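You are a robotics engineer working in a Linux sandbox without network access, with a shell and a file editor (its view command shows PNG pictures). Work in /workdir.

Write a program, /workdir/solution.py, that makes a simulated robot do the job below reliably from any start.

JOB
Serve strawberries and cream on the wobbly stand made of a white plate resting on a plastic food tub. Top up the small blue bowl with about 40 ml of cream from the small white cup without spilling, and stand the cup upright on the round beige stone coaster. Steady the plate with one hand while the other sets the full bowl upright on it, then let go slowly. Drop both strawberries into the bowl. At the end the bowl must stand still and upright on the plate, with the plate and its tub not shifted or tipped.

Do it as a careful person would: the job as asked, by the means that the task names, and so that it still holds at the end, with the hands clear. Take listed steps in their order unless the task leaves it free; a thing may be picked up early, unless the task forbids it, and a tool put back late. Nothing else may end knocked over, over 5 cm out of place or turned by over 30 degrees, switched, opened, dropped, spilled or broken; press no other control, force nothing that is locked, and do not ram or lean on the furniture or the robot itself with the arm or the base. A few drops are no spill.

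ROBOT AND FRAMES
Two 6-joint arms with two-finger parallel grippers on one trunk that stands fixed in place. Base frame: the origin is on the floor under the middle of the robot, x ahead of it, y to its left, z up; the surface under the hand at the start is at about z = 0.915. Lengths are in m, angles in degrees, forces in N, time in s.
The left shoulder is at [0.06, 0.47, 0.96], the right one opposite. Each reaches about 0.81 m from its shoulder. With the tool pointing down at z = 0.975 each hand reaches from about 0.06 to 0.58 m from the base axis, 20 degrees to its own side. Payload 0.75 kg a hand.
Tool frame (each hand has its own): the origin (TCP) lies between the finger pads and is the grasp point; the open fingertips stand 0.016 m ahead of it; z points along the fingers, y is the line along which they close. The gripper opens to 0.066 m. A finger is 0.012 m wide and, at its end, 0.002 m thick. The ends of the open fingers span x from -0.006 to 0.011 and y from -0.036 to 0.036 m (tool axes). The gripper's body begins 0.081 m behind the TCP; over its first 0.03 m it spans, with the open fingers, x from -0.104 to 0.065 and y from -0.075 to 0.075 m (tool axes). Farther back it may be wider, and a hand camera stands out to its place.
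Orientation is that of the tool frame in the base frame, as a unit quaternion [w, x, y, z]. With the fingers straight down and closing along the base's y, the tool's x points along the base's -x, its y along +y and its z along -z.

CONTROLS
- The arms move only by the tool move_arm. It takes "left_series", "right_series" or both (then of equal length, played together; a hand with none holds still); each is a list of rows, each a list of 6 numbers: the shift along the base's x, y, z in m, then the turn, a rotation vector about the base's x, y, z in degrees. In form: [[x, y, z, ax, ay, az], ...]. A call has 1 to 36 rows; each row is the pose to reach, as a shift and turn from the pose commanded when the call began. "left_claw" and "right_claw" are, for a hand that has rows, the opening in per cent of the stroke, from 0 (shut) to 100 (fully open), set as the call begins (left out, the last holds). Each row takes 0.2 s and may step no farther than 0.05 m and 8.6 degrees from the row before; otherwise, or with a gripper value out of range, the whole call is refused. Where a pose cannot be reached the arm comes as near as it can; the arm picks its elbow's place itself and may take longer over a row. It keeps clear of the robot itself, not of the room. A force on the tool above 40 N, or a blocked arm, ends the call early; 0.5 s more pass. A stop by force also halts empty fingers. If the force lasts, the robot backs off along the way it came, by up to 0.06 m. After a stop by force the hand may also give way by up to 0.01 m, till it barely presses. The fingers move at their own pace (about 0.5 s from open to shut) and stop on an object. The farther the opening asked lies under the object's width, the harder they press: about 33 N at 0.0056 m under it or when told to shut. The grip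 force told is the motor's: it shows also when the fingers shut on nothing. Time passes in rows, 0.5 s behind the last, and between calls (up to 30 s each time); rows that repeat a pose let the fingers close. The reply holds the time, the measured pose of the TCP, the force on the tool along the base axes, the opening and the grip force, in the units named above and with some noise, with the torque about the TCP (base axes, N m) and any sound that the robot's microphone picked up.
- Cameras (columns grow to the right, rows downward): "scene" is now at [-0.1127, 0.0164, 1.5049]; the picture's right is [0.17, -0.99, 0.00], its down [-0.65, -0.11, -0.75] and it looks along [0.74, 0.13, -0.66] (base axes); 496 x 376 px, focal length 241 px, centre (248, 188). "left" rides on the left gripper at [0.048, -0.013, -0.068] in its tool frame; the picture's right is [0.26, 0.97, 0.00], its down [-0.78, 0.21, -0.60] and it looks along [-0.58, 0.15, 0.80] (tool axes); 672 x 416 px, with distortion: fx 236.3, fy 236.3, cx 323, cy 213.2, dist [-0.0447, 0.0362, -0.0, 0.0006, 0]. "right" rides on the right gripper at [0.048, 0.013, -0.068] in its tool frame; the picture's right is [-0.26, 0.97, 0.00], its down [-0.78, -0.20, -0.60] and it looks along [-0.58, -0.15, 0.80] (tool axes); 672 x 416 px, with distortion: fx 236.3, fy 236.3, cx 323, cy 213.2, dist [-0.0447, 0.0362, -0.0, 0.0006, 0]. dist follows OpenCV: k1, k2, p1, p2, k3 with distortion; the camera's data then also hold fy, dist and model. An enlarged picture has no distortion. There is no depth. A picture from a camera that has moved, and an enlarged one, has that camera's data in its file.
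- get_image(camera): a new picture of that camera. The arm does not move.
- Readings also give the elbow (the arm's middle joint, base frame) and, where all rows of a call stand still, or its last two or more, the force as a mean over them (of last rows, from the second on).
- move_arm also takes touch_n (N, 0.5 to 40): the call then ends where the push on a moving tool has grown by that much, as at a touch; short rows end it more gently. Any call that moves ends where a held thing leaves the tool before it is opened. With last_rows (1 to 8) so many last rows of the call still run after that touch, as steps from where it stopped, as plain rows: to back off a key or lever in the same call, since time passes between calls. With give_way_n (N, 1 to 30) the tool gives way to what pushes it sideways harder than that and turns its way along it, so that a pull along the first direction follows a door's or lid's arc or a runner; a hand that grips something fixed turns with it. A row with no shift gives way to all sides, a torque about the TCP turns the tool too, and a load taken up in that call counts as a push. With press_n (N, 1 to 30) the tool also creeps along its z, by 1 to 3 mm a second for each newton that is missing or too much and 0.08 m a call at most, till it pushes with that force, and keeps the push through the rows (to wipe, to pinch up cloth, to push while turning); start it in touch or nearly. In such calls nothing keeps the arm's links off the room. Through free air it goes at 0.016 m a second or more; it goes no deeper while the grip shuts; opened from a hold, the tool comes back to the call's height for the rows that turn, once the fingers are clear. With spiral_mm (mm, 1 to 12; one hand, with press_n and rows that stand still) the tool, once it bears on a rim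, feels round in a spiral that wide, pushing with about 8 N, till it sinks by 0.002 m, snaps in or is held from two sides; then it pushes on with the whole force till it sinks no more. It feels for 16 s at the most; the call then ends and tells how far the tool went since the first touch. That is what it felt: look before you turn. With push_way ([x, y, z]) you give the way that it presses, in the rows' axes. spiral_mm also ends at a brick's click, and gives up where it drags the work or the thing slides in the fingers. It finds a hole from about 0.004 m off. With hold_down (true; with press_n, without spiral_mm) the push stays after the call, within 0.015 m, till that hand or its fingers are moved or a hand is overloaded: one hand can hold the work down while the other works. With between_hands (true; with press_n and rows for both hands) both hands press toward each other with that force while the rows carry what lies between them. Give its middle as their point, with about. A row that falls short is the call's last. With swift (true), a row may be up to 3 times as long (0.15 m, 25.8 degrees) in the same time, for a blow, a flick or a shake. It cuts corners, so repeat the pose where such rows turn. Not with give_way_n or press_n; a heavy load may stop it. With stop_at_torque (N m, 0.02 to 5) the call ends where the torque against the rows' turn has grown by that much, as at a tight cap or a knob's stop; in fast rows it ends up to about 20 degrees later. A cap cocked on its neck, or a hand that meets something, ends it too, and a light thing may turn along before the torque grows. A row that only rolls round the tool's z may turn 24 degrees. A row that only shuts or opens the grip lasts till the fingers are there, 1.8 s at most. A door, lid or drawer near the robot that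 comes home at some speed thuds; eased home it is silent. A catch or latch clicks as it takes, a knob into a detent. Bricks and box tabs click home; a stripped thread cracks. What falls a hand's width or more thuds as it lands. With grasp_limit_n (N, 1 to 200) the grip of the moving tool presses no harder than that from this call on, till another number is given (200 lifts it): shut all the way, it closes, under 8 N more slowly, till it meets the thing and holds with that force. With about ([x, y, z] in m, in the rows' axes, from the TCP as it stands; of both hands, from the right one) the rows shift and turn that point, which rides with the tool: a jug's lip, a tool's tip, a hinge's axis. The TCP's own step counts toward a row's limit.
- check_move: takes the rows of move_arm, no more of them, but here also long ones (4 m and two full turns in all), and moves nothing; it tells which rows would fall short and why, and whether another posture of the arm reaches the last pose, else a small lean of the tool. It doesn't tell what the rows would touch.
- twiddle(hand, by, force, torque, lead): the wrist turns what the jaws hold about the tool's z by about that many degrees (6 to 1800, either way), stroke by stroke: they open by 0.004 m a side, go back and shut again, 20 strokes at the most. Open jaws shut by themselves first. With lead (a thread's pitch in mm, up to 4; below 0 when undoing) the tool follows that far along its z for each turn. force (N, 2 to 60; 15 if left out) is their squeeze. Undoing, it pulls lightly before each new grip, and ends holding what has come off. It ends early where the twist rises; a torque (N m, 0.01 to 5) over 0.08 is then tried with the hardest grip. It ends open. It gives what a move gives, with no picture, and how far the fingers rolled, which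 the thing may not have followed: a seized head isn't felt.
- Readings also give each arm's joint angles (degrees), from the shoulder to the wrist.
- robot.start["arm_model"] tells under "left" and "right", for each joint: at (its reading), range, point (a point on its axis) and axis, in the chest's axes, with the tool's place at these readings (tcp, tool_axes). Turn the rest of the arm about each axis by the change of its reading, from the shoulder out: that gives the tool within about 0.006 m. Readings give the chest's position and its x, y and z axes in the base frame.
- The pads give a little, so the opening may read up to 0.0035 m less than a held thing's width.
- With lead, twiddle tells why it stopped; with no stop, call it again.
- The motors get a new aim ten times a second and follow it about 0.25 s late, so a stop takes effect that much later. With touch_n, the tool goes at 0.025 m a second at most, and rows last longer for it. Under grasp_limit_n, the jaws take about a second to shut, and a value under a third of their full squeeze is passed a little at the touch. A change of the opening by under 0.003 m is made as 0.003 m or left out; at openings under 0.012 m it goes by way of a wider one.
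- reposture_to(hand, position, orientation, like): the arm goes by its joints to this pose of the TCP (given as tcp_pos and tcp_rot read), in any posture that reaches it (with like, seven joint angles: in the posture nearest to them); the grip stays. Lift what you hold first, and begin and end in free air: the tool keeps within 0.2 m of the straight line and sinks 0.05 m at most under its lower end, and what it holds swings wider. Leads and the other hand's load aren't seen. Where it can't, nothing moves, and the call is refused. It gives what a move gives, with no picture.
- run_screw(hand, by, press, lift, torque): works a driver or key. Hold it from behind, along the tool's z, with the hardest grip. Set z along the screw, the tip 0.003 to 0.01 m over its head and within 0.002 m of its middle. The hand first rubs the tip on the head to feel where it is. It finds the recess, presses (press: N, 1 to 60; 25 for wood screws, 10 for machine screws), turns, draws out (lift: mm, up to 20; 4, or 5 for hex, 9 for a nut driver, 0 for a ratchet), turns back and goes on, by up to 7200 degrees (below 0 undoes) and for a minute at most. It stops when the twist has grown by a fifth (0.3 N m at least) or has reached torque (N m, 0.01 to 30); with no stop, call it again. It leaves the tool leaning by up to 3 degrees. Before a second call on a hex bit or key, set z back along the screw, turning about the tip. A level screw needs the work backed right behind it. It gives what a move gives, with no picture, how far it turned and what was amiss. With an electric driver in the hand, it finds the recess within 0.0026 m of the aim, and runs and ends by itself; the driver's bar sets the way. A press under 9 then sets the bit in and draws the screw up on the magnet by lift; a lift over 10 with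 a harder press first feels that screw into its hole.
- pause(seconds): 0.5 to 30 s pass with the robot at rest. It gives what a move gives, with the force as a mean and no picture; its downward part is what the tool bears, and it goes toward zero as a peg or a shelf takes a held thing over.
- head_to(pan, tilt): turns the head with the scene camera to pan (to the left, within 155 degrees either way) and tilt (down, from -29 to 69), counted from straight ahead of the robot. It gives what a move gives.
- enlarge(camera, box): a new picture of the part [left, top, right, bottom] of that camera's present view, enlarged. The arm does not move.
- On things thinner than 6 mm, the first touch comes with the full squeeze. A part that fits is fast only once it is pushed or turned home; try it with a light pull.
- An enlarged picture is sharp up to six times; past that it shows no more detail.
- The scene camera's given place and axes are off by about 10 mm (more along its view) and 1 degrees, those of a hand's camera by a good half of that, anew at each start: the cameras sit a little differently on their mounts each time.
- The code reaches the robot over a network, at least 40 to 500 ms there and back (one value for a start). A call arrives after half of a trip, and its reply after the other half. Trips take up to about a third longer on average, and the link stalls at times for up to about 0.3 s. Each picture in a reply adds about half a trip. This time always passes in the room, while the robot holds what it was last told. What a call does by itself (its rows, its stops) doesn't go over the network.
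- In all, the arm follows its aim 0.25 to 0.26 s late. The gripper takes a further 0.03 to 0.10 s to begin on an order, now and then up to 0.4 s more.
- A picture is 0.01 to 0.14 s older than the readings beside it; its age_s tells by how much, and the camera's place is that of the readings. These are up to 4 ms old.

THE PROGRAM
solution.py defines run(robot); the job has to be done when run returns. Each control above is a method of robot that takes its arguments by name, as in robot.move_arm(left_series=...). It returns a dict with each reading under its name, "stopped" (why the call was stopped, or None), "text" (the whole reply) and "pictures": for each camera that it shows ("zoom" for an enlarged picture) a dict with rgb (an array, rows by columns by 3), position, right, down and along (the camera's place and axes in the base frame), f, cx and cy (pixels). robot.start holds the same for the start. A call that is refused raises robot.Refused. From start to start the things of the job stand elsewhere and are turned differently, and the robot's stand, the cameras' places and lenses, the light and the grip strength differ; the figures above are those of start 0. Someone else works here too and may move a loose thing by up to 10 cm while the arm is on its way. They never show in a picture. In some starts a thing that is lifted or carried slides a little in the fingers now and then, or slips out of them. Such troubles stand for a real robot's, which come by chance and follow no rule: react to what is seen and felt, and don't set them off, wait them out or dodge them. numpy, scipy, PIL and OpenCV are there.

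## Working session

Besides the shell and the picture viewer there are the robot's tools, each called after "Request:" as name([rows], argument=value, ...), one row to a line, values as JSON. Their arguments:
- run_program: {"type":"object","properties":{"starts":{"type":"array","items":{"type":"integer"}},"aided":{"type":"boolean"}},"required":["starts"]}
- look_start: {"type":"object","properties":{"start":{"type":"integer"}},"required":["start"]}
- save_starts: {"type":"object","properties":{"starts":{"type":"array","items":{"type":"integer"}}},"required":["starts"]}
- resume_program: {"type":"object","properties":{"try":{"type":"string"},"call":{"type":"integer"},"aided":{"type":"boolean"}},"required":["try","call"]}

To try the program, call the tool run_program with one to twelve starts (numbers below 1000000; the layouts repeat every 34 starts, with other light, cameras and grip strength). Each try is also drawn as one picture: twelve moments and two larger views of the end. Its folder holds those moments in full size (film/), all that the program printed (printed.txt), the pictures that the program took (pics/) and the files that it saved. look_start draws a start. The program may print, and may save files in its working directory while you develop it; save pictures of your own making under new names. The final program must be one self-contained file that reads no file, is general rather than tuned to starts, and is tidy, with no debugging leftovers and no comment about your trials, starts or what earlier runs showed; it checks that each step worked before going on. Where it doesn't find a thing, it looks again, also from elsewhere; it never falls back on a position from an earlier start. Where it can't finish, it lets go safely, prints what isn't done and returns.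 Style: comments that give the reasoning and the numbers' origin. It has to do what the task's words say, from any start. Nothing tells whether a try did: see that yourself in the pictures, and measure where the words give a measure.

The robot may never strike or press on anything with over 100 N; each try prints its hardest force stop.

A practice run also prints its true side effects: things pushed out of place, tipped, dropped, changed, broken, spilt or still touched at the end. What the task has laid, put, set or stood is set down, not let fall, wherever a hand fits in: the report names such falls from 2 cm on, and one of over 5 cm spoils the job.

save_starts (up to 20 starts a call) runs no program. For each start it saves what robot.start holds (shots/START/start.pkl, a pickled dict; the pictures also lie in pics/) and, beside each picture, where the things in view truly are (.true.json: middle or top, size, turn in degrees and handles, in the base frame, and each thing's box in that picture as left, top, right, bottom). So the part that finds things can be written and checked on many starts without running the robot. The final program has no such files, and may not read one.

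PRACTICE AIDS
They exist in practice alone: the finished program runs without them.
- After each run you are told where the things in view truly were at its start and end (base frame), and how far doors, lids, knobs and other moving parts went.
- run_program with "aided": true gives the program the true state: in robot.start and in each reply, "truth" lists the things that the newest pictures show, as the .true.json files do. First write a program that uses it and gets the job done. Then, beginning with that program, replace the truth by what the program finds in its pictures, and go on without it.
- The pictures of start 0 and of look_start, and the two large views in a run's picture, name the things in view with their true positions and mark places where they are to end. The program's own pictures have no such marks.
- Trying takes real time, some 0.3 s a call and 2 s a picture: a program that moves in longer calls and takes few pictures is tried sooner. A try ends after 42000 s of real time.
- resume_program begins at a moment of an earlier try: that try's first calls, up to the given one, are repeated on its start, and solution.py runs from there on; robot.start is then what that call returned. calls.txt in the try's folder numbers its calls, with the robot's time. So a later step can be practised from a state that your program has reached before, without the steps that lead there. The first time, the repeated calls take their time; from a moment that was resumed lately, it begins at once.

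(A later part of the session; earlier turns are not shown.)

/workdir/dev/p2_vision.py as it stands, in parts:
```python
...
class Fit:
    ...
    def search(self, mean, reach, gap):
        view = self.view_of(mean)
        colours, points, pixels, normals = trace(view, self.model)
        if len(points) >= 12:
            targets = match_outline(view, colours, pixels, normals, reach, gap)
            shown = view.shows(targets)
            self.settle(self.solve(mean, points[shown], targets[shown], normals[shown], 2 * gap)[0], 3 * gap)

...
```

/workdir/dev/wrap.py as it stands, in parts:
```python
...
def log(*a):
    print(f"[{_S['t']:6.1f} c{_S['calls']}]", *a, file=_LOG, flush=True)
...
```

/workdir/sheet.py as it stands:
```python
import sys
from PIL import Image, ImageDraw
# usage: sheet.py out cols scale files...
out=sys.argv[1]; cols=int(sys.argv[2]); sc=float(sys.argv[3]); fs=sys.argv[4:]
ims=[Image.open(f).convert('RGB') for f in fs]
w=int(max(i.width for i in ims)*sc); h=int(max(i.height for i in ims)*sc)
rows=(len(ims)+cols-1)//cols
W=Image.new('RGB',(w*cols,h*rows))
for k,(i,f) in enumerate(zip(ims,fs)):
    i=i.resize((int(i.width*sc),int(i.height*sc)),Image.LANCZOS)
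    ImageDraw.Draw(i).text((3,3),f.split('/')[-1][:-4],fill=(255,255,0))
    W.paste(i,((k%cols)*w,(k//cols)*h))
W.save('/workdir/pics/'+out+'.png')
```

```bash
cd /workdir && cat dev/wrap.py && cat dev/l4.py && cat dev/l5.py dev/l6.py dev/ld.py
```

```text
# ======================= DEV ONLY =======================
import sys, time, pickle, traceback
np.set_printoptions(precision=1, suppress=True, linewidth=220)
_S = dict(n=0, t=0.0, truth={}, calls=0, t0=time.time())
_LOG = open('log.txt', 'w')
def log(*a):
    print(f"[{_S['t']:6.1f} c{_S['calls']}]", *a, file=_LOG, flush=True)
def _overlay(fit, label):
    v = fit.view_of(fit.mean); im = np.ascontiguousarray(v.rgb.copy()); m = v.covered > 0
    im[m] = (im[m] * 0.7).astype(np.uint8) + np.uint8([0, 0, 60])
    c, p, px0, n = trace(fit.view_of(fit.prior), fit.model)
    for u in px0[::3]:
        if np.all(np.abs(u) < 5000): cv2.circle(im, tuple(int(round(x)) for x in u), 1, (255, 255, 0), -1)
    c, p, px, n = trace(v, fit.model)
    if len(p) and hasattr(fit, 'fine'):
        d, f = nearest_edges(v, c, px, n, fit.fine, fit.per_mm); good = (f > 0) & (np.abs(d) < .7 * fit.fine)
        for u, g in zip(px, good):
            if np.all(np.abs(u) < 5000): cv2.circle(im, tuple(int(round(x)) for x in u), 1, (0, 255, 0) if g else (255, 0, 255), -1)
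    cv2.putText(im, f'{label} {fit.support:.2f} {fit.seen:.2f}', (5, im.shape[0] - 8), 0, .6, (255, 255, 0), 2)
    return im
_fit_init = Fit.__init__
def _fit(self, *a, **k):
    _fit_init(self, *a, **k)
    f = sys._getframe(1)
    while f.f_code.co_name in ('fit_standing', 'fit', 'measure', 'new'): f = f.f_back
    it = f.f_locals.get('item'); label = f.f_code.co_name + ('_' + it.name[:5] if it is not None else '')
    _S['n'] += 1
    cv2.imwrite(f"f{_S['n']:03d}_{label}.jpg", _overlay(self, label)[..., ::-1], [1, 88])
    x = self.mean - self.prior
    log(f"  f{_S['n']:03d} {label} sup {self.support:.2f} seen {self.seen:.2f} exp {self.expected:.2f} score {self.score:.2f}/{self.score_unmoved:.2f} chi {x @ self.prior_info @ x:.0f} d", x[:3] * 1000, np.degrees(x[3:]) if len(x) > 3 else '')
Fit.__init__ = _fit
def _wrap(cls, name, after=None, before=None):
    old = getattr(cls, name)
    def new(self, *a, **k):
        if before: before(self, a)
        try:
            r = old(self, *a, **k)
        except Trouble as e:
            if not hasattr(e, 'told'): log('TROUBLE in', name, e); e.told = True
            raise
        if after: after(self, a, r)
        return r
    setattr(cls, name, new)
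def _ang(r): return np.degrees([bearing(r[:, Z]), -np.arcsin(np.clip(r[Z, Z], -1, 1))]).round()
def _keep(job, name):
    arms = [{k: v for k, v in vars(a).items() if k not in ('robot', 'stated', 'camera', 'load', 'landmark')} for a in job.arms]
    sc = job.scene; items = [sc.plate, sc.coaster, sc.bowl, sc.cup, *sc.berries]
    for d, a in zip(arms, job.arms):
        d['cams'] = [c and (c.eye, c.axes) for c in (a.stated, a.camera)]
        d['ld'] = a.load and (items.index(a.load.item), a.load.foot, a.load.rot)
    st = dict(arms=arms, feet=[(i.foot, i.sure) for i in items], tv=sc.television, head=job.head.error, job={k: getattr(job, k) for k in ('first_level', 'level', 'to_keep', 'poured', 'steadying')})
    pickle.dump(st, open(f"state_c{_S['calls']}_{name}.pkl", 'wb'))
def _step(s, a, n):
    log('==', n, *[getattr(x, 'name', getattr(x, 'side', '')) for x in a], f"(real {time.time() - _S['t0']:.0f})")
    if n in ('make_room_to_pour', 'pour', 'stand_cup', 'serve_bowl', 'take_bowl', 'add_berry', 'inspect', 'top_up_bowl'): _keep(s, n)
for _n in [n for n, f in vars(Job).items() if callable(f) and not isinstance(f, staticmethod) and not n.startswith(('_', 'choose', 'rate', 'give_up', 'berry_grasps', 'look_into', 'cup_grasps', 'needs', 'glance', 'drops', 'free', 'clear', 'is_', 'missing', 'steepest', 'pick', 'travel', 'withdraw', 'find', 'attempt'))]:
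    _wrap(Job, _n, before=lambda s, a, n=_n: _step(s, a, n))
_wrap(Job, 'pick', after=lambda s, a, r: log(f'    pick merit {a[0][r]:.2f}'))
_wrap(Job, 'look_into', after=lambda s, a, r: log('    look_into', a[0].name, r))
_wrap(Job, 'read_level', after=lambda s, a, r: log(f'    LEVEL {a[0].name} {r * 1000:.2f}'))
_wrap(Arm, 'line', after=lambda s, a, r: log(f'    line {s.side[0]} to', a[0] * 1000, _ang(a[1]), 'miss', (s.tcp - a[0]) * 1000, np.degrees(spin_between(a[1], s.rot))))
_wrap(Arm, 'travel', after=lambda s, a, r: log(f'    travel {s.side[0]} to', a[0] * 1000, _ang(a[1]), 'q', np.degrees(s.joints).round(), 'miss', (s.tcp - a[0]) * 1000, 'learnt', np.degrees(s.learnt[:, 1:3]).round(1).tolist()))
_wrap(Arm, 'grip', after=lambda s, a, r: log(f'    grip {s.side[0]} {a[0]:.4f} ->', s.opening, _S['last'][s.side + '_grasp_force'], 'tcp', s.tcp * 1000))
_wrap(Scene, 'sight', after=lambda s, a, r: log(f'    {a[0].side[0]} error', a[0].error[:3] * 1000, np.degrees(a[0].error[3:]), 'tcp', a[0].tcp * 1000, _ang(a[0].rot)))
_wrap(Arm, 'check_load', after=lambda s, a, r: log('    load', s.opening, f'slid {s.load.slid * 1000:.1f} firm {s.load.firm}', s.load.foot * 1000, 'foot', s.load_pose()[0] * 1000, 'axis', np.degrees(s.load_pose()[1][:2, Z])))
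def _near(foot, key):
    c = [np.array(v) for k, v in _S['truth'].items() if key in k[0]]
    return (foot - min(c, key=lambda p: apart(p, foot)))[:2] * 1000 if c and foot is not None else ''
_wrap(Scene, 'locate', after=lambda s, a, r: log('    located', a[0].name, a[0].sure, None if a[0].foot is None else a[0].foot * 1000, 'vs truth', _near(a[0].foot, a[0].name)))
_wrap(Scene, 'find_television', after=lambda s, a, r: log('    tv', None if s.television is None else (s.television - s.plate.foot)[:2] * 1000, 'head', s.head.error[:3] * 1000, np.degrees(s.head.error[3:])))
class _Robot:
    def __init__(self, robot):
        self._r = robot; self.start = robot.start; self.Refused = robot.Refused; self._note(robot.start)
    def _note(self, r):
        _S['t'] = r.get('time', _S['t'])
        if 'left_grasp_force' in r: _S['last'] = r
        seen = {}
        for t in r.get('truth') or []:
            k = (t['name'], seen.get(t['name'], 0)); seen[t['name']] = k[1] + 1
            old = _S['truth'].get(k); _S['truth'][k] = t['centre']
            twin = 'strawberry' in k[0] and any('strawberry' in q[0] and q != k and np.abs(np.subtract(v, t['centre'])).max() < .0006 for q, v in _S.get('old', {}).items())
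            if old is not None and k[0] != 'lid' and not twin and (np.abs(np.subtract(old, t['centre'])).max() > 0.0006 or _S.get(k) != t.get('tilt')): log('      truth', k[0], np.array(t['centre']) * 1000, 'tilt', t.get('tilt'))
            _S[k] = t.get('tilt')
            if 'strawberry' in k[0]: _S.setdefault('old', {})[k] = t['centre']
        for side in ('left', 'right'):
            f = np.linalg.norm(r.get(side + '_wrist_force', 0)); q = r.get(side + '_joint angles')
            if q and abs(f - _S.get(side, 0)) > 3 and f > 31: log(f'      force {side[0]} {f:.0f}', np.array(r[side + '_wrist_force']), 'q', np.array(q)[[1, 3, 5]])
            if q: _S[side] = f
        if r.get('stopped'): log('STOPPED', r['stopped'], [(r[s + '_gripper_width'], r[s + '_grasp_force']) for s in ('left', 'right')])
        for line in r.get('text', '').split('\n'):
            if 'sound' in line.lower() or 'thud' in line.lower(): log('SOUND', line)
    def __getattr__(self, name):
        def call(*a, **k):
            try:
                r = getattr(self._r, name)(*a, **k)
            except self.Refused as e:
                _S['calls'] += 1; log('REFUSED', name, e); raise
            _S['calls'] += 1; self._note(r); return r
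        return call
_run = run
def run(robot):
    try:
        _run(_Robot(robot))
    except Exception:
        log(traceback.format_exc()); print(traceback.format_exc()[-600:])
    log('real time', round(time.time() - _S['t0']), 'cpu', round(time.process_time()))
# test set of held-vessel pictures; ranks all slide hypotheses by several scores
import time,sys,glob,re,pickle,json
exec(''.join(open(f).read() for f in('p1_geom.py','p2_vision.py','p3_robot.py','p4_map.py','p5_job.py')))
exec(open('dbg.py').read())
np.set_printoptions(precision=2,suppress=True,linewidth=200)
def cases(run):
    sts=sorted(glob.glob(run+'/state_c*_pour.pkl'),key=lambda f:int(re.search(r'_c(\d+)',f)[1]))
    sts=[pickle.load(open(f,'rb')) for f in sts if 'room' not in f]
    if not sts: return
    cam=sts[0]['arms'][1]['cams'][1]
    calls=[int(l.split()[0]) for l in open(run+'/calls.txt') if 'enlarge' in l or 'get_image' in l]
    pic=dict(zip(calls,[f[:-5] for f in sorted(glob.glob(run+'/pics/*.json'))[3:]]))
    for l in open(run+'/log.txt'):
        if 'REFUSED' in l: return
        m=re.search(r'c(\d+)\]\s+load ([\d.]+) slid ([\d.]+) firm (\w+) \[([^\]]*)\]',l)
        if not m or int(m[1]) not in pic: continue
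        w=float(m[2]); foot=np.array(m[5].split(),float)/1000
        if .015<w<.045 or m[4]!='True': continue
        if w>.04: opts=[cup_grip(Item(CUP),rad(p)) for p in (36,39,42,46,50,55,62)]
        else: opts=[rim_pinch(Item(BOWL),rad(p),s,d) for p in(50,60,70,80,90) for s in(-1,1) for d in(.014,.018,.021)]
        ld=min(opts,key=lambda o:np.linalg.norm(o.foot-foot))
        yield run,int(m[1]),pic[int(m[1])],cam,w,ld.item.shape.name,foot,ld.rot
def setup(case):
    run,c,pic,cam,w,name,foot,rot=case
    v=View(vis0.load(pic)).placed(*cam)
    for s in(-1,1): v.cover(finger_hull(s,w),.001)
    a=Arm.__new__(Arm); a.load=Load(Item(CUP if name=='cup' else BOWL),foot,rot); a.opening=w
    a.look=lambda *k:v; a.camera=v; a.load_pose=lambda:(a.load.foot,a.load.rot)
    return a,v
def measures(a,fit):
    v=fit.view_of(fit.mean); sh=a.load.item.shape; out=[]
    for model in (fit.model,sh.at(a.load.foot,a.load.rot)):
        c,p,px,n=trace(v,model)
        if len(p)<12 or not hasattr(fit,'fine'): return None
        d,h=nearest_edges(v,c,px,n,fit.fine,fit.per_mm); s=v.shows(px); h=h*s*(np.abs(d)<.7*fit.fine)
        gap=max(1.3*fit.per_mm,fit.fine); i,o,b=(sample(v.logs,(px+k*gap*n)[:,None]) for k in(-1,1,2))
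        con=np.minimum(step(c,i,o),step(c,i,b))[:,0]*s
        out+=[np.sqrt(np.minimum(h,.15)).mean(),np.minimum(h,.15).mean(),np.minimum(h,.3).mean(),np.clip(con,-.1,.2).mean()]
    return out
def work(case):
    a,v=setup(case); ld=a.load; rows=[]
    for slide in np.arange(0,ld.depth+TIP/2,.01):
        for sw in rad([0,-30,-15,15,30]):
            f=a.fit_load(v,slide,sw); m=measures(a,f)
            if m is None: continue
            pts=ld.item.shape.surface(ld.foot,ld.rot); moved=PAD+(pts-PAD-f.mean[:3])@spin(-f.mean[3:]).T
            rows.append([np.linalg.norm(moved-pts,axis=1).mean()*1000,f.support,f.seen,f.score,*m])
    return case[:2]+(case[5],),np.array(rows)
if __name__=='__main__':
    from multiprocessing import Pool
    cs=[c for r in sorted(glob.glob('../runs/01[89]_start*')+glob.glob('../runs/020_start*')) for c in cases(r)]
    print(len(cs)); pickle.dump(cs,open('loadcases.pkl','wb'))
    with Pool() as p: res=p.map(work,cs,4)
    pickle.dump(res,open('l4.pkl','wb'))
import pickle,numpy as np
np.set_printoptions(precision=2,suppress=True,linewidth=200)
res=pickle.load(open('l4.pkl','rb')); print(len(res))
S={'score':lambda r:r[:,3],'sup*score':lambda r:r[:,1]*r[:,3],'any lin':lambda r:r[:,5],'any lin.3':lambda r:r[:,6],'any con':lambda r:r[:,7],'own sqrt':lambda r:r[:,8],'own lin':lambda r:r[:,9],'own con':lambda r:r[:,11],
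'sum lin':lambda r:r[:,5]+r[:,9],'sum con':lambda r:r[:,7]+r[:,11],'all':lambda r:r[:,5]+r[:,9]+r[:,7]+r[:,11],'anylin+con':lambda r:r[:,5]+r[:,7]}
for kind in('cup','bowl'):
  for name,f in S.items():
    ratios=[]
    for k,r in res:
        if k[2]!=kind or not len(r): continue
        near=r[:,0]<4; far=r[:,0]>8
        if near.any() and far.any(): s=f(r); ratios.append((s[far].max()/s[near].max(),k[0][8:],k[1]))
    ratios.sort(reverse=True); v=np.array([x[0] for x in ratios])
    print(kind,f'{name:10s}',len(v),'median',round(np.median(v),2),'p90',round(np.percentile(v,90),2),'top',[(round(a,2),b,c) for a,b,c in ratios[:4]])
exec(open('l4.py').read().split("if __name__")[0])
cs=pickle.load(open('loadcases.pkl','rb')); ims=[]
for key in sys.argv[1:]:
    r,c=key.split(':'); case=[x for x in cs if x[0].endswith(r) and x[1]==int(c)][0]
    a,v=setup(case); ld=a.load
    fs=[a.fit_load(v,s,w) for s in np.arange(0,ld.depth+TIP/2,.01) for w in rad([0,-30,-15,15,30])]
    b=max(fs,key=lambda f:f.score)
    for f in(fs[0],b):
        im=overlay(f); cv2.putText(im,f'{key} {f.score:.2f} {np.degrees(f.mean[3:]).round()}',(5,20),0,.6,(255,255,0),2); ims.append(im)
ims+=[ims[0]*0]*(-len(ims)%4)
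cv2.imwrite('../pics/a.png',cv2.resize(np.vstack([np.hstack(ims[i:i+4]) for i in range(0,len(ims),4)]),None,fx=.62,fy=.62,interpolation=cv2.INTER_AREA)[...,::-1])
exec(open('f1.py').read().split("if __name__")[0])
def restore(path):
    st=pickle.load(open(path,'rb')); j=Job(type('R',(),dict(start=ST))); sc=j.scene
    items=[sc.plate,sc.coaster,sc.bowl,sc.cup,*sc.berries]
    for it,(f,s) in zip(items,st['feet']): it.foot,it.sure=f,s
    for a,d in zip(j.arms,st['arms']):
        for k,v in d.items():
            if k not in('cams','ld'): setattr(a,k,v)
        if d['ld']: a.load=Load(items[d['ld'][0]],*d['ld'][1:3])
    sc.television=st['tv']; j.head.whole=type('V',(),dict(eye=np.array([-.11,-.02,1.505])))
    for k,v in st['job'].items(): setattr(j,k,v)
    return j
```

```bash
cd /workdir && ls runs | tr '\n' ' ' && echo && grep -n -i "load\|Trouble" runs/024_start59/log.txt | cut -c1-220 | tail -60; nproc
```

```text
003_start3 004_start2 005_start2 006_start0 007_start0 007_start10 007_start12 007_start30 007_start5 007_start6 008_start16 009_start16 010_start16 011_start16 012_start16 013_start16 014_start0 014_start16 014_start5 015_start0 015_start10 015_start6 016_start0 016_start17 016_start2 016_start25 016_start30 016_start33 016_start5 016_start6 017_start11 017_start12 017_start13 017_start14 017_start25 017_start3 017_start4 017_start40 017_start5 017_start7 017_start8 017_start9 018_start30 018_start36 018_start37 018_start38 018_start42 018_start43 018_start45 018_start46 018_start47 018_start48 018_start7 019_start15 019_start18 019_start19 019_start22 019_start23 019_start26 019_start28 019_start29 019_start31 019_start32 019_start34 019_start35 020_start12 020_start13 020_start18 020_start2 020_start3 020_start33 020_start4 020_start5 020_start6 020_start9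 021_start0 022_start11 022_start12 022_start13 022_start2 022_start3 022_start30 022_start33 022_start4 022_start5 022_start6 023_start0 023_start10 023_start12 023_start14 023_start16 023_start17 023_start25 023_start3 023_start5 023_start7 023_start8 023_start9 024_start25 024_start41 024_start49 024_start50 024_start51 024_start52 024_start53 024_start56 024_start57 024_start59 024_start64 
64:[  68.1 c52]   f020 fit_load sup 0.99 seen 0.70 exp 0.68 score 0.24/0.23 chi 1 d [0.2 0.3 0.2] [ 0.9 -1.7 -1. ]
65:[  68.1 c52]     load 0.0564 slid 0.0 firm True [24.7 -0.5 20.4] foot [ 611.4 -434.1  952.6] axis [0.9 0.2]
77:[  86.4 c58]   f023 fit_load sup 0.99 seen 0.70 exp 0.68 score 0.27/0.27 chi 0 d [ 0.3  0.4 -0.3] [ 0.6 -1.1 -0.7]
78:[  86.4 c58]     load 0.0564 slid 0.0 firm True [24.7 -0.5 20.4] foot [ 210.  -154.5 1007.8] axis [-0.2 -0.5]
85:[  91.3 c63]   f027 fit_load sup 0.95 seen 0.70 exp 0.68 score 0.25/0.25 chi 0 d [ 0.2  0.3 -0.2] [ 0.8 -1.1 -0.9]
86:[  91.3 c63]     load 0.0564 slid 0.0 firm True [24.7 -0.5 20.4] foot [ 291.4 -194.8 1007.3] axis [-0.2  0. ]
92:[  97.8 c67]   f029 fit_load sup 0.96 seen 0.69 exp 0.68 score 0.25/0.25 chi 0 d [ 0.1  0.2 -0.4] [ 0.6 -1.6 -0.7]
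93:[  97.8 c67]     load 0.0564 slid 0.0 firm True [24.7 -0.5 20.4] foot [ 276.2 -206.9  988.2] axis [17.3 13.6]
100:[ 107.3 c71]   f031 fit_load sup 0.94 seen 0.69 exp 0.68 score 0.25/0.24 chi 0 d [ 0.1  0.2 -0.4] [ 0.6 -1.7 -0.7]
101:[ 107.3 c71]     load 0.0562 slid 0.0 firm True [24.7 -0.5 20.4] foot [ 276.7 -204.7  988.5] axis [17.4 13.6]
124:[ 122.1 c78]   f034 fit_load sup 0.94 seen 0.70 exp 0.68 score 0.23/0.21 chi 0 d [0.1 0.3 0.1] [ 0.5 -2.2 -0.7]
125:[ 122.1 c78]     load 0.0562 slid 0.0 firm True [24.7 -0.5 20.4] foot [ 472.4 -146.8 1046. ] axis [-0.4 -0.5]
131:[ 129.3 c82]   f037 fit_load sup 0.98 seen 0.69 exp 0.67 score 0.22/0.12 chi 1 d [-1.6  0.4  1.3] [ 1.3 -1.9 -1.5]
132:[ 129.3 c82]     load 0.0553 slid 0.4 firm True [26.7 -0.  18.4] foot [ 588.5 -230.5  964.2] axis [ 2.2 -1.8]
137:[ 131.6 c85]   f039 fit_load sup 0.94 seen 0.69 exp 0.68 score 0.24/0.24 chi 0 d [0.  0.1 0.1] [ 0.2  0.3 -0.2]
138:[ 131.6 c85]     load 0.0553 slid 0.4 firm True [26.7 -0.  18.4] foot [ 591.  -227.8  942.9] axis [-0.  -0.2]
235:[ 232.3 c151]   f062 fit_load sup 0.98 seen 0.30 exp 0.31 score 0.11/0.07 chi 3 d [1.1 2.3 1.7] [ 0.9 -0.2 -0.5]
236:[ 232.3 c151]     load 0.0051 slid 0.0 firm True [30.8 33.6 53.4] foot [ 311.5 -179.6  925.6] axis [ 0.6 -0.8]
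241:[ 238.6 c154]   f063 fit_load sup 1.00 seen 0.31 exp 0.30 score 0.11/0.11 chi 0 d [ 0.7  0.4 -0.8] [ 0.3 -0.6 -0.4]
242:[ 238.6 c154]     load 0.0051 slid 0.0 firm True [30.8 33.6 53.4] foot [ 296.4 -188.1 1026.8] axis [ 0.1 -0. ]
249:[ 245.0 c157]   f065 fit_load sup 0.85 seen 0.35 exp 0.30 score 0.09/0.08 chi 4 d [ 6.8  0.1 -3.3] [-0.8 -2.  -1.1]
250:[ 245.0 c157]   f066 fit_load sup 0.90 seen 0.30 exp 0.19 score 0.06/0.04 chi 3 d [ 1.  -1.8 -2. ] [ 0.8  4.9 -1. ]
251:[ 245.0 c157]   f067 fit_load sup 0.76 seen 0.36 exp 0.29 score 0.07/0.05 chi 12 d [ -4.1  -2.4 -11.3] [-0.5 -4.  -0. ]
252:[ 245.0 c157]   f068 fit_load sup 0.85 seen 0.35 exp 0.30 score 0.09/0.08 chi 4 d [ 6.8  0.1 -3.3] [-0.8 -2.  -1.1]
253:[ 245.0 c157]   f069 fit_load sup 0.93 seen 0.32 exp 0.30 score 0.10/0.06 chi 7 d [ 3.5 -0.3 -2.6] [ -0.6 -14.1  -0.7]
254:[ 245.0 c157]   f070 fit_load sup 0.72 seen 0.60 exp 0.34 score 0.11/0.07 chi 11 d [11.7 -1.  -2.2] [-2.5 -3.7 -1. ]
255:[ 245.0 c157]   f071 fit_load sup 0.91 seen 0.35 exp 0.24 score 0.08/0.04 chi 9 d [ 1.8 -3.7 -3.5] [ 1.4  6.7 -1.6]
256:[ 245.0 c157]   f072 fit_load sup 0.89 seen 0.39 exp 0.33 score 0.09/0.05 chi 7 d [-2.5 -1.5 -8.6] [ 0.8  3.2 -0.9]
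257:[ 245.0 c157]   f073 fit_load sup 0.71 seen 0.50 exp 0.35 score 0.12/0.04 chi 17 d [ -8.7  -1.3 -11.7] [-2.7  1.1  1.8]
258:[ 245.0 c157]   f074 fit_load sup 0.73 seen 0.54 exp 0.39 score 0.14/0.07 chi 24 d [ -7.4  -1.2 -14.7] [ -2.8 -12.9   1.2]
259:[ 245.0 c157]   f075 fit_load sup 0.76 seen 0.56 exp 0.42 score 0.11/0.07 chi 20 d [14.8 -1.  -4.9] [-3.4 -5.7 -1.4]
260:[ 245.0 c157]     load 0.0051 slid 19.1 firm False [30.8 33.6 53.4] foot [ 422.8  -88.4 1028.9] axis [ 0.2 -0.2]
266:[ 248.5 c160]   f077 fit_load sup 0.79 seen 0.46 exp 0.30 score 0.10/0.08 chi 11 d [11.3 -0.1 -4.8] [-2.5 -0.3 -0.9]
267:[ 248.5 c160]   f078 fit_load sup 0.96 seen 0.23 exp 0.19 score 0.06/0.04 chi 3 d [ 1.3 -1.5 -1.2] [ 1.3  3.9 -1.5]
268:[ 248.5 c160]   f079 fit_load sup 0.92 seen 0.38 exp 0.29 score 0.09/0.03 chi 14 d [ -3.6  -2.8 -11.6] [-1.5 -3.   0.7]
269:[ 248.5 c160]   f080 fit_load sup 0.79 seen 0.46 exp 0.30 score 0.10/0.08 chi 11 d [11.3 -0.1 -4.8] [-2.5 -0.3 -0.9]
270:[ 248.5 c160]   f081 fit_load sup 0.89 seen 0.34 exp 0.30 score 0.10/0.05 chi 10 d [ 5.9  0.2 -3.5] [ -0.8 -15.5  -1.2]
271:[ 248.5 c160]   f082 fit_load sup 0.72 seen 0.56 exp 0.34 score 0.11/0.07 chi 12 d [11.5 -1.  -1.6] [-3.  -4.8 -0.8]
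272:[ 248.5 c160]   f083 fit_load sup 0.96 seen 0.35 exp 0.24 score 0.09/0.03 chi 9 d [ 1.6 -3.5 -3.6] [ 1.5  7.3 -1.6]
273:[ 248.5 c160]   f084 fit_load sup 0.86 seen 0.38 exp 0.33 score 0.09/0.05 chi 5 d [-1.5 -1.9 -7.3] [ 0.1  1.7 -0.4]
274:[ 248.5 c160]   f085 fit_load sup 0.82 seen 0.45 exp 0.35 score 0.10/0.05 chi 17 d [ -5.3  -1.9 -14.4] [-1.4 -2.7  0.3]
275:[ 248.5 c160]   f086 fit_load sup 0.82 seen 0.52 exp 0.39 score 0.14/0.06 chi 23 d [ -6.6  -0.7 -14.5] [ -2.9 -13.2   1.1]
276:[ 248.5 c160]   f087 fit_load sup 0.75 seen 0.57 exp 0.42 score 0.10/0.05 chi 18 d [14.  -1.8 -2.1] [-2.9 -7.  -0.9]
277:[ 248.5 c160]     load 0.0051 slid 23.9 firm False [40.9 30.1 79.3] foot [426.4 -85.9 996.5] axis [-3.3  1.5]
304:[ 265.8 c172] TROUBLE in set_down the bowl finds no support
307:[ 266.6 c174]   f089 fit_load sup 0.94 seen 0.51 exp 0.44 score 0.16/0.11 chi 1 d [-0.2  0.5 -3.8] [ 0.2  2.3 -0.5]
308:[ 266.6 c174]     load 0.0051 slid 27.3 firm False [37.8 30.2 84.4] foot [427.7 -86.2 966.2] axis [-1.6 -1.5]
320:[ 282.3 c179]   f090 fit_load sup 0.88 seen 0.51 exp 0.51 score 0.14/0.14 chi 0 d [0.  0.1 0.4] [-0.3  0.8  0.2]
339:    self.set_down(arm, None, spots, 15 * apart(spots, arm.load_pose()[0]))
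344:    arm.check_load()
348:  File "solution.py", line 1066, in check_load
349:    self.track_load()
351:  File "solution.py", line 1047, in track_load
352:    fit = max(fit, *(self.fit_load(view, slide, swivel) for slide in np.arange(0, load.depth + TIP / 2, 0.01)
2
```

```bash
cd /workdir && python3 sheet.py a 3 0.75 runs/024_start59/f062_* runs/024_start59/f063_* runs/024_start59/f065_* runs/024_start59/f074_* runs/024_start59/f077_* runs/024_start59/f089_*
```

```text
(no output)
```

View /workdir/pics/a.png

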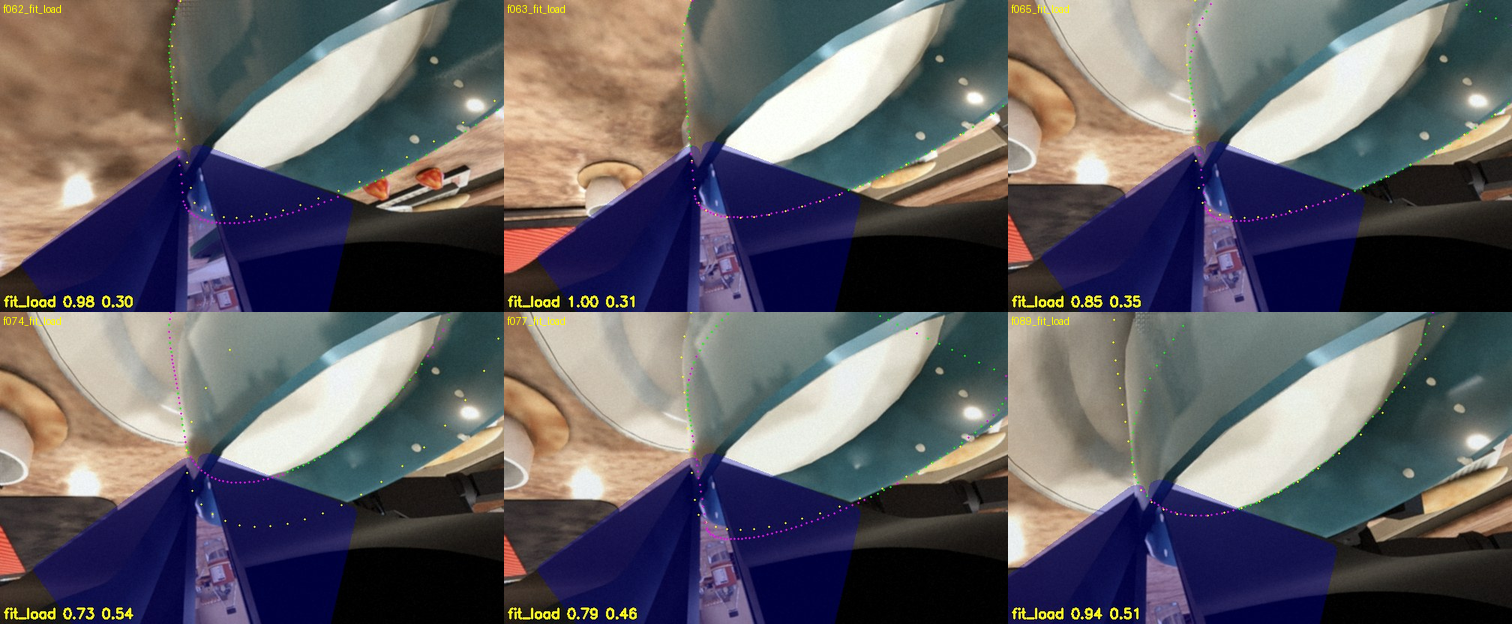

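```bash
cd /workdir && grep -H "  load 0" runs/0{18,19,20,22,23,24}_start*/log.txt | awk '{for(i=1;i<=NF;i++) if($i=="slid") s=$(i+1); if (s>4 || $0 ~ /False/) print}' | cut -c6-150 | awk -F: '{c[$1]++; if (c[$1]<=3) print}'; cat dev/dbg.py; grep -n "def load" -A14 dev/vis0.py
```

```text
018_start48/log.txt:[ 256.3 c162]     load 0.0025 slid 8.2 firm False [ 22.2 -39.5  65.9] foot [ 440.   -37.2 1025.2] axis [-3.6 -0.5]
018_start48/log.txt:[ 262.8 c167]     load 0.0025 slid 7.9 firm False [ 22.3 -39.2  65.8] foot [ 430.4  -35.4 1007.6] axis [ 0.1 -0.2]
019_start34/log.txt:[ 239.0 c145]     load 0.0025 slid 6.4 firm True [ 31.4 -31.8  61.5] foot [417.6  31.2 999.4] axis [-0.2 -2.7]
020_start2/log.txt:[  62.3 c48]     load 0.0534 slid 13.9 firm False [35.6  0.1 34. ] foot [ 595.7 -367.6  913.9] axis [ 0.2 -0.7]
020_start2/log.txt:[  70.1 c52]     load 0.0534 slid 13.9 firm False [35.6  0.1 34. ] foot [ 595.  -364.3  972.4] axis [-0.  -0.1]
020_start2/log.txt:[  77.7 c54]     load 0.0531 slid 13.9 firm False [35.6  0.1 34. ] foot [ 596.  -366.5  959.3] axis [-0.2 -0.2]
020_start3/log.txt:[ 204.7 c135]     load 0.0023 slid 8.4 firm False [ 34.3 -32.3  62.5] foot [ 422.3 -136.5  915.2] axis [0.5 0.1]
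020_start3/log.txt:[ 210.7 c140]     load 0.0023 slid 8.4 firm False [ 34.3 -32.3  62.5] foot [ 425.4 -139.3  922.1] axis [-0.2  0. ]
020_start3/log.txt:[ 221.9 c144]     load 0.0023 slid 14.8 firm False [ 37.3 -30.3  68.9] foot [ 422.  -138.4  950.9] axis [ 1.2 -1. ]
020_start33/log.txt:[  86.2 c58]     load 0.0528 slid 13.9 firm False [37.1  0.5 30.5] foot [ 615.3 -371.1  914.7] axis [ 0.  -1.6]
020_start33/log.txt:[  94.1 c62]     load 0.0528 slid 13.9 firm False [37.1  0.5 30.5] foot [ 614.2 -370.   972.5] axis [ 0.2 -0.4]
020_start33/log.txt:[ 101.4 c64]     load 0.052 slid 21.1 firm False [42.5  0.  35.1] foot [ 534.3 -278.7  952.2] axis [ 1.1 -0.1]
020_start4/log.txt:[ 239.2 c153]     load 0.0043 slid 0.0 firm False [ 40.9 -35.6  49.6] foot [ 507.9 -288.   916.2] axis [20.1 14.2]
020_start6/log.txt:[  74.4 c59]     load 0.054 slid 13.6 firm False [31.1  0.4 35.2] foot [ 627.8 -409.2  915.1] axis [ 0.6 -0.5]
020_start6/log.txt:[  84.6 c63]     load 0.054 slid 13.7 firm False [31.   0.4 35.4] foot [ 628.4 -408.4  973.4] axis [-0.1 -0.2]
020_start6/log.txt:[  93.8 c65]     load 0.054 slid 13.7 firm False [31.   0.4 35.4] foot [ 631.4 -410.2  961.4] axis [-0.2  0. ]
020_start9/log.txt:[ 205.3 c133]     load 0.0024 slid 9.5 firm False [ 33.6 -32.5  65.8] foot [ 425.3 -299.2  915.4] axis [-0.1  0.5]
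020_start9/log.txt:[ 211.0 c138]     load 0.0024 slid 9.5 firm False [ 33.6 -32.5  65.8] foot [ 422.5 -302.8  923.6] axis [0.  0.2]
020_start9/log.txt:[ 223.0 c142]     load 0.0024 slid 12.3 firm False [ 34.2 -33.2  68.6] foot [ 422.7 -302.5  956.3] axis [-0.6  0.8]
022_start13/log.txt:[ 118.0 c71]     load 0.0542 slid 5.3 firm True [24.5  0.5 29.4] foot [ 675.1 -220.6  964. ] axis [-5.  -1.6]
022_start13/log.txt:[ 120.8 c74]     load 0.0542 slid 5.3 firm True [24.5  0.5 29.4] foot [ 671.6 -222.8  943.9] axis [-0.1  0.1]
022_start13/log.txt:[ 125.9 c80]     load 0.0542 slid 5.3 firm True [24.5  0.5 29.4] foot [ 670.6 -220.9  928.9] axis [0.2 0.1]
022_start3/log.txt:[ 213.8 c133]     load 0.0023 slid 0.6 firm False [ 18.6 -32.3  60.7] foot [ 430.1 -126.6  922.7] axis [ -8.3 -10. ]
022_start3/log.txt:[ 228.4 c138]     load 0.0023 slid 0.6 firm False [ 18.6 -32.3  60.7] foot [ 426.1 -132.4  958.9] axis [-0.1 -0.2]
022_start3/log.txt:[ 230.4 c140]     load 0.0023 slid 0.6 firm False [ 18.6 -32.3  60.7] foot [ 427.5 -131.   937.3] axis [-0.2 -0.3]
022_start33/log.txt:[ 318.2 c185]     load 0.0034 slid 3.9 firm False [ 19.7 -34.3  63.8] foot [ 420.4  -31.8 1028.9] axis [-2.4 -2.4]
022_start33/log.txt:[ 324.5 c189]     load 0.0034 slid 3.9 firm False [ 19.7 -34.3  63.8] foot [ 414.3  -36.7 1005.2] axis [0.4 0.2]
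023_start25/log.txt:[ 352.2 c205]     load 0.0544 slid 4.8 firm True [30.4  0.4 23.9] foot [ 538.9 -323.7  958. ] axis [-5.1  8. ]
023_start25/log.txt:[ 355.3 c207]     load 0.0544 slid 4.8 firm True [30.4  0.4 23.9] foot [ 538.7 -319.8  939.3] axis [-0.   0.2]
023_start25/log.txt:[ 373.8 c221]     load 0.0544 slid 4.8 firm True [30.4  0.4 23.9] foot [ 536.3 -321.1  901. ] axis [0.3 0.3]
023_start3/log.txt:[ 235.3 c138]     load 0.0023 slid 0.0 firm False [ 17.1 -32.2  60.1] foot [ 430.9 -126.9  924. ] axis [ -9.5 -11.6]
023_start3/log.txt:[ 236.7 c140]     load 0.0023 slid 0.0 firm False [ 17.1 -32.2  60.1] foot [ 427.2 -127.   923.6] axis [ -8.9 -11.5]
023_start3/log.txt:[ 240.6 c142]     load 0.0023 slid 0.0 firm False [ 17.1 -32.2  60.1] foot [ 425.8 -130.4  936.6] axis [ 0.  -0.4]
023_start7/log.txt:[  69.0 c48]     load 0.0541 slid 13.4 firm False [32.2  0.7 32.2] foot [ 661.7 -349.3  947.2] axis [ 0.7 -1.2]
023_start7/log.txt:[  69.0 c49]     load 0.0541 slid 13.4 firm False [32.2  0.7 32.2] foot [ 661.7 -349.3  947.4] axis [ 0.6 -1.2]
023_start7/log.txt:[  71.2 c51]     load 0.0541 slid 13.4 firm False [32.2  0.7 32.2] foot [ 662.5 -351.   936.7] axis [ 0.3 -0.2]
023_start8/log.txt:[ 243.7 c144]     load 0.0025 slid 9.2 firm False [ 20.4 -31.9  70. ] foot [ 462.4 -235.9  915.5] axis [-0.5 -0.1]
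023_start8/log.txt:[ 245.7 c146]     load 0.0025 slid 9.2 firm False [ 20.4 -31.9  70. ] foot [ 460.4 -237.1  920.5] axis [0.3 0.3]
023_start8/log.txt:[ 247.9 c148]     load 0.0025 slid 9.2 firm False [ 20.4 -31.9  70. ] foot [ 457.  -240.8  936.2] axis [0.3 0.1]
024_start25/log.txt:[ 262.3 c154]     load 0.0048 slid 13.1 firm False [ 30.2 -43.2  66.7] foot [ 319.8 -169.7  914.5] axis [-5.1  0.8]
024_start25/log.txt:[ 269.3 c158]     load 0.0048 slid 13.1 firm False [ 30.2 -43.2  66.7] foot [ 296.7 -180.6  938.5] axis [-0.2 -0.1]
024_start25/log.txt:[ 350.2 c206]     load 0.0022 slid 9.4 firm False [ 33.6 -37.   64.1] foot [ 421.1  -76.8 1020.7] axis [-2.3  0.1]
024_start49/log.txt:[ 114.5 c63]     load 0.0536 slid 8.7 firm False [28.3 -0.  30.3] foot [ 283.  -224.6  984.1] axis [13.7 13.6]
024_start49/log.txt:[ 139.1 c73]     load 0.0536 slid 8.7 firm False [28.3 -0.  30.3] foot [ 455.2  -33.8 1048.3] axis [-0.2 -0.4]
024_start49/log.txt:[ 147.4 c77]     load 0.0536 slid 8.7 firm False [28.3 -0.  30.3] foot [ 573.9 -110.2  969.9] axis [-0.4 -0.4]
024_start59/log.txt:[ 245.0 c157]     load 0.0051 slid 19.1 firm False [30.8 33.6 53.4] foot [ 422.8  -88.4 1028.9] axis [ 0.2 -0.2]
024_start59/log.txt:[ 248.5 c160]     load 0.0051 slid 23.9 firm False [40.9 30.1 79.3] foot [426.4 -85.9 996.5] axis [-3.3  1.5]
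024_start59/log.txt:[ 266.6 c174]     load 0.0051 slid 27.3 firm False [37.8 30.2 84.4] foot [427.7 -86.2 966.2] axis [-1.6 -1.5]
import vis0
def overlay(fit,scale=1):
    v=fit.view_of(fit.mean); im=np.ascontiguousarray(v.rgb.copy()); im[v.covered>0]=im[v.covered>0]//2+np.uint8([0,0,60])
    c,p,px0,n=trace(fit.view_of(fit.prior),fit.model)
    for u in px0[::2]:
        if np.all(np.abs(u)<5000): cv2.circle(im,tuple(int(round(x)) for x in u),1,(255,255,0),-1)
    c,p,px,n=trace(v,fit.model)
    if len(p):
        per=1e-3*v.focal/np.median(v.depth(p)); fine=getattr(fit,'fine',1.5); d,f=nearest_edges(v,c,px,n,fine,per); good=(f>0)&(np.abs(d)<.7*fine)
        for u,g in zip(px,good):
            if np.all(np.abs(u)<5000): cv2.circle(im,tuple(int(round(x)) for x in u),1,(0,255,0) if g else (255,0,255),-1)
    cv2.putText(im,f'{fit.support:.2f} {fit.seen:.2f}',(5,im.shape[0]-8),0,.6,(255,255,0),2)
    return im
5:def load(path):
6-    p=json.load(open(path+'.json')); p={k:(np.array(v) if isinstance(v,list) else v) for k,v in p.items()}
7-    p['rgb']=np.array(Image.open(path+'.png').convert('RGB')); return p
8-class View:
9-    def __init__(s,p):
10-        s.rgb=p['rgb'].astype(np.float32); s.pos=np.array(p['position'],float)
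11-        s.axes=Rot.from_matrix(np.array([p['right'],p['down'],p['along']])).as_matrix()
12-        s.f=np.array([p['f'],p.get('fy',p['f'])]); s.c=np.array([p['cx'],p['cy']]); s.dist=np.array(p.get('dist',np.zeros(5)),float)
13-    def moved(s,x):
14-        v=copy.copy(s); v.pos=s.pos+x[:3]; v.axes=s.axes@Rot.from_rotvec(x[3:6]).as_matrix().T; return v
15-    def project(s,P):
16-        d=(np.asarray(P)-s.pos)@s.axes.T; x,y=d[...,0]/d[...,2],d[...,1]/d[...,2]
17-        k1,k2,p1,p2,k3=s.dist; r2=x*x+y*y; g=1+r2*(k1+r2*(k2+r2*k3))
18-        return np.stack([x*g+2*p1*x*y+p2*(r2+2*x*x),y*g+p1*(r2+2*y*y)+2*p2*x*y],-1)*s.f+s.c-0.5
19-    def ray(s,uv):
```

```bash
cd /workdir && cat > dev/l7.py <<'EOF'
# before/after raw pictures at given load checks
import sys,re,glob,cv2,numpy as np
ims=[]
for key in sys.argv[1:]:
    r,c=key.split(':'); run='../runs/'+r.replace('_','_start'); c=int(c)
    calls=[int(l.split()[0]) for l in open(run+'/calls.txt') if 'enlarge' in l or 'get_image' in l]
    pic=dict(zip(calls,[f[:-5] for f in sorted(glob.glob(run+'/pics/*.json'))[3:]]))
    cs=[int(re.search(r'c(\d+)\]',l)[1]) for l in open(run+'/log.txt') if '  load 0' in l]
    cs=[x for x in cs if x in pic]
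    i=cs.index(c)
    for k in cs[max(i-1,0):i+1]:
        im=cv2.imread(pic[k]+'.png'); im=cv2.resize(im,(672,416)); cv2.putText(im,f'{r}:{k}',(5,25),0,.8,(0,255,255),2); ims.append(im)
ims+=[ims[0]*0]*(-len(ims)%4)
cv2.imwrite('../pics/a.png',cv2.resize(np.vstack([np.hstack(ims[i:i+4]) for i in range(0,len(ims),4)]),None,fx=.56,fy=.56,interpolation=cv2.INTER_AREA))
EOF
cd dev && python3 l7.py 018_48:162 019_34:145 022_33:185 024_25:206 022_13:71 024_49:63
```

```text
(no output)
```

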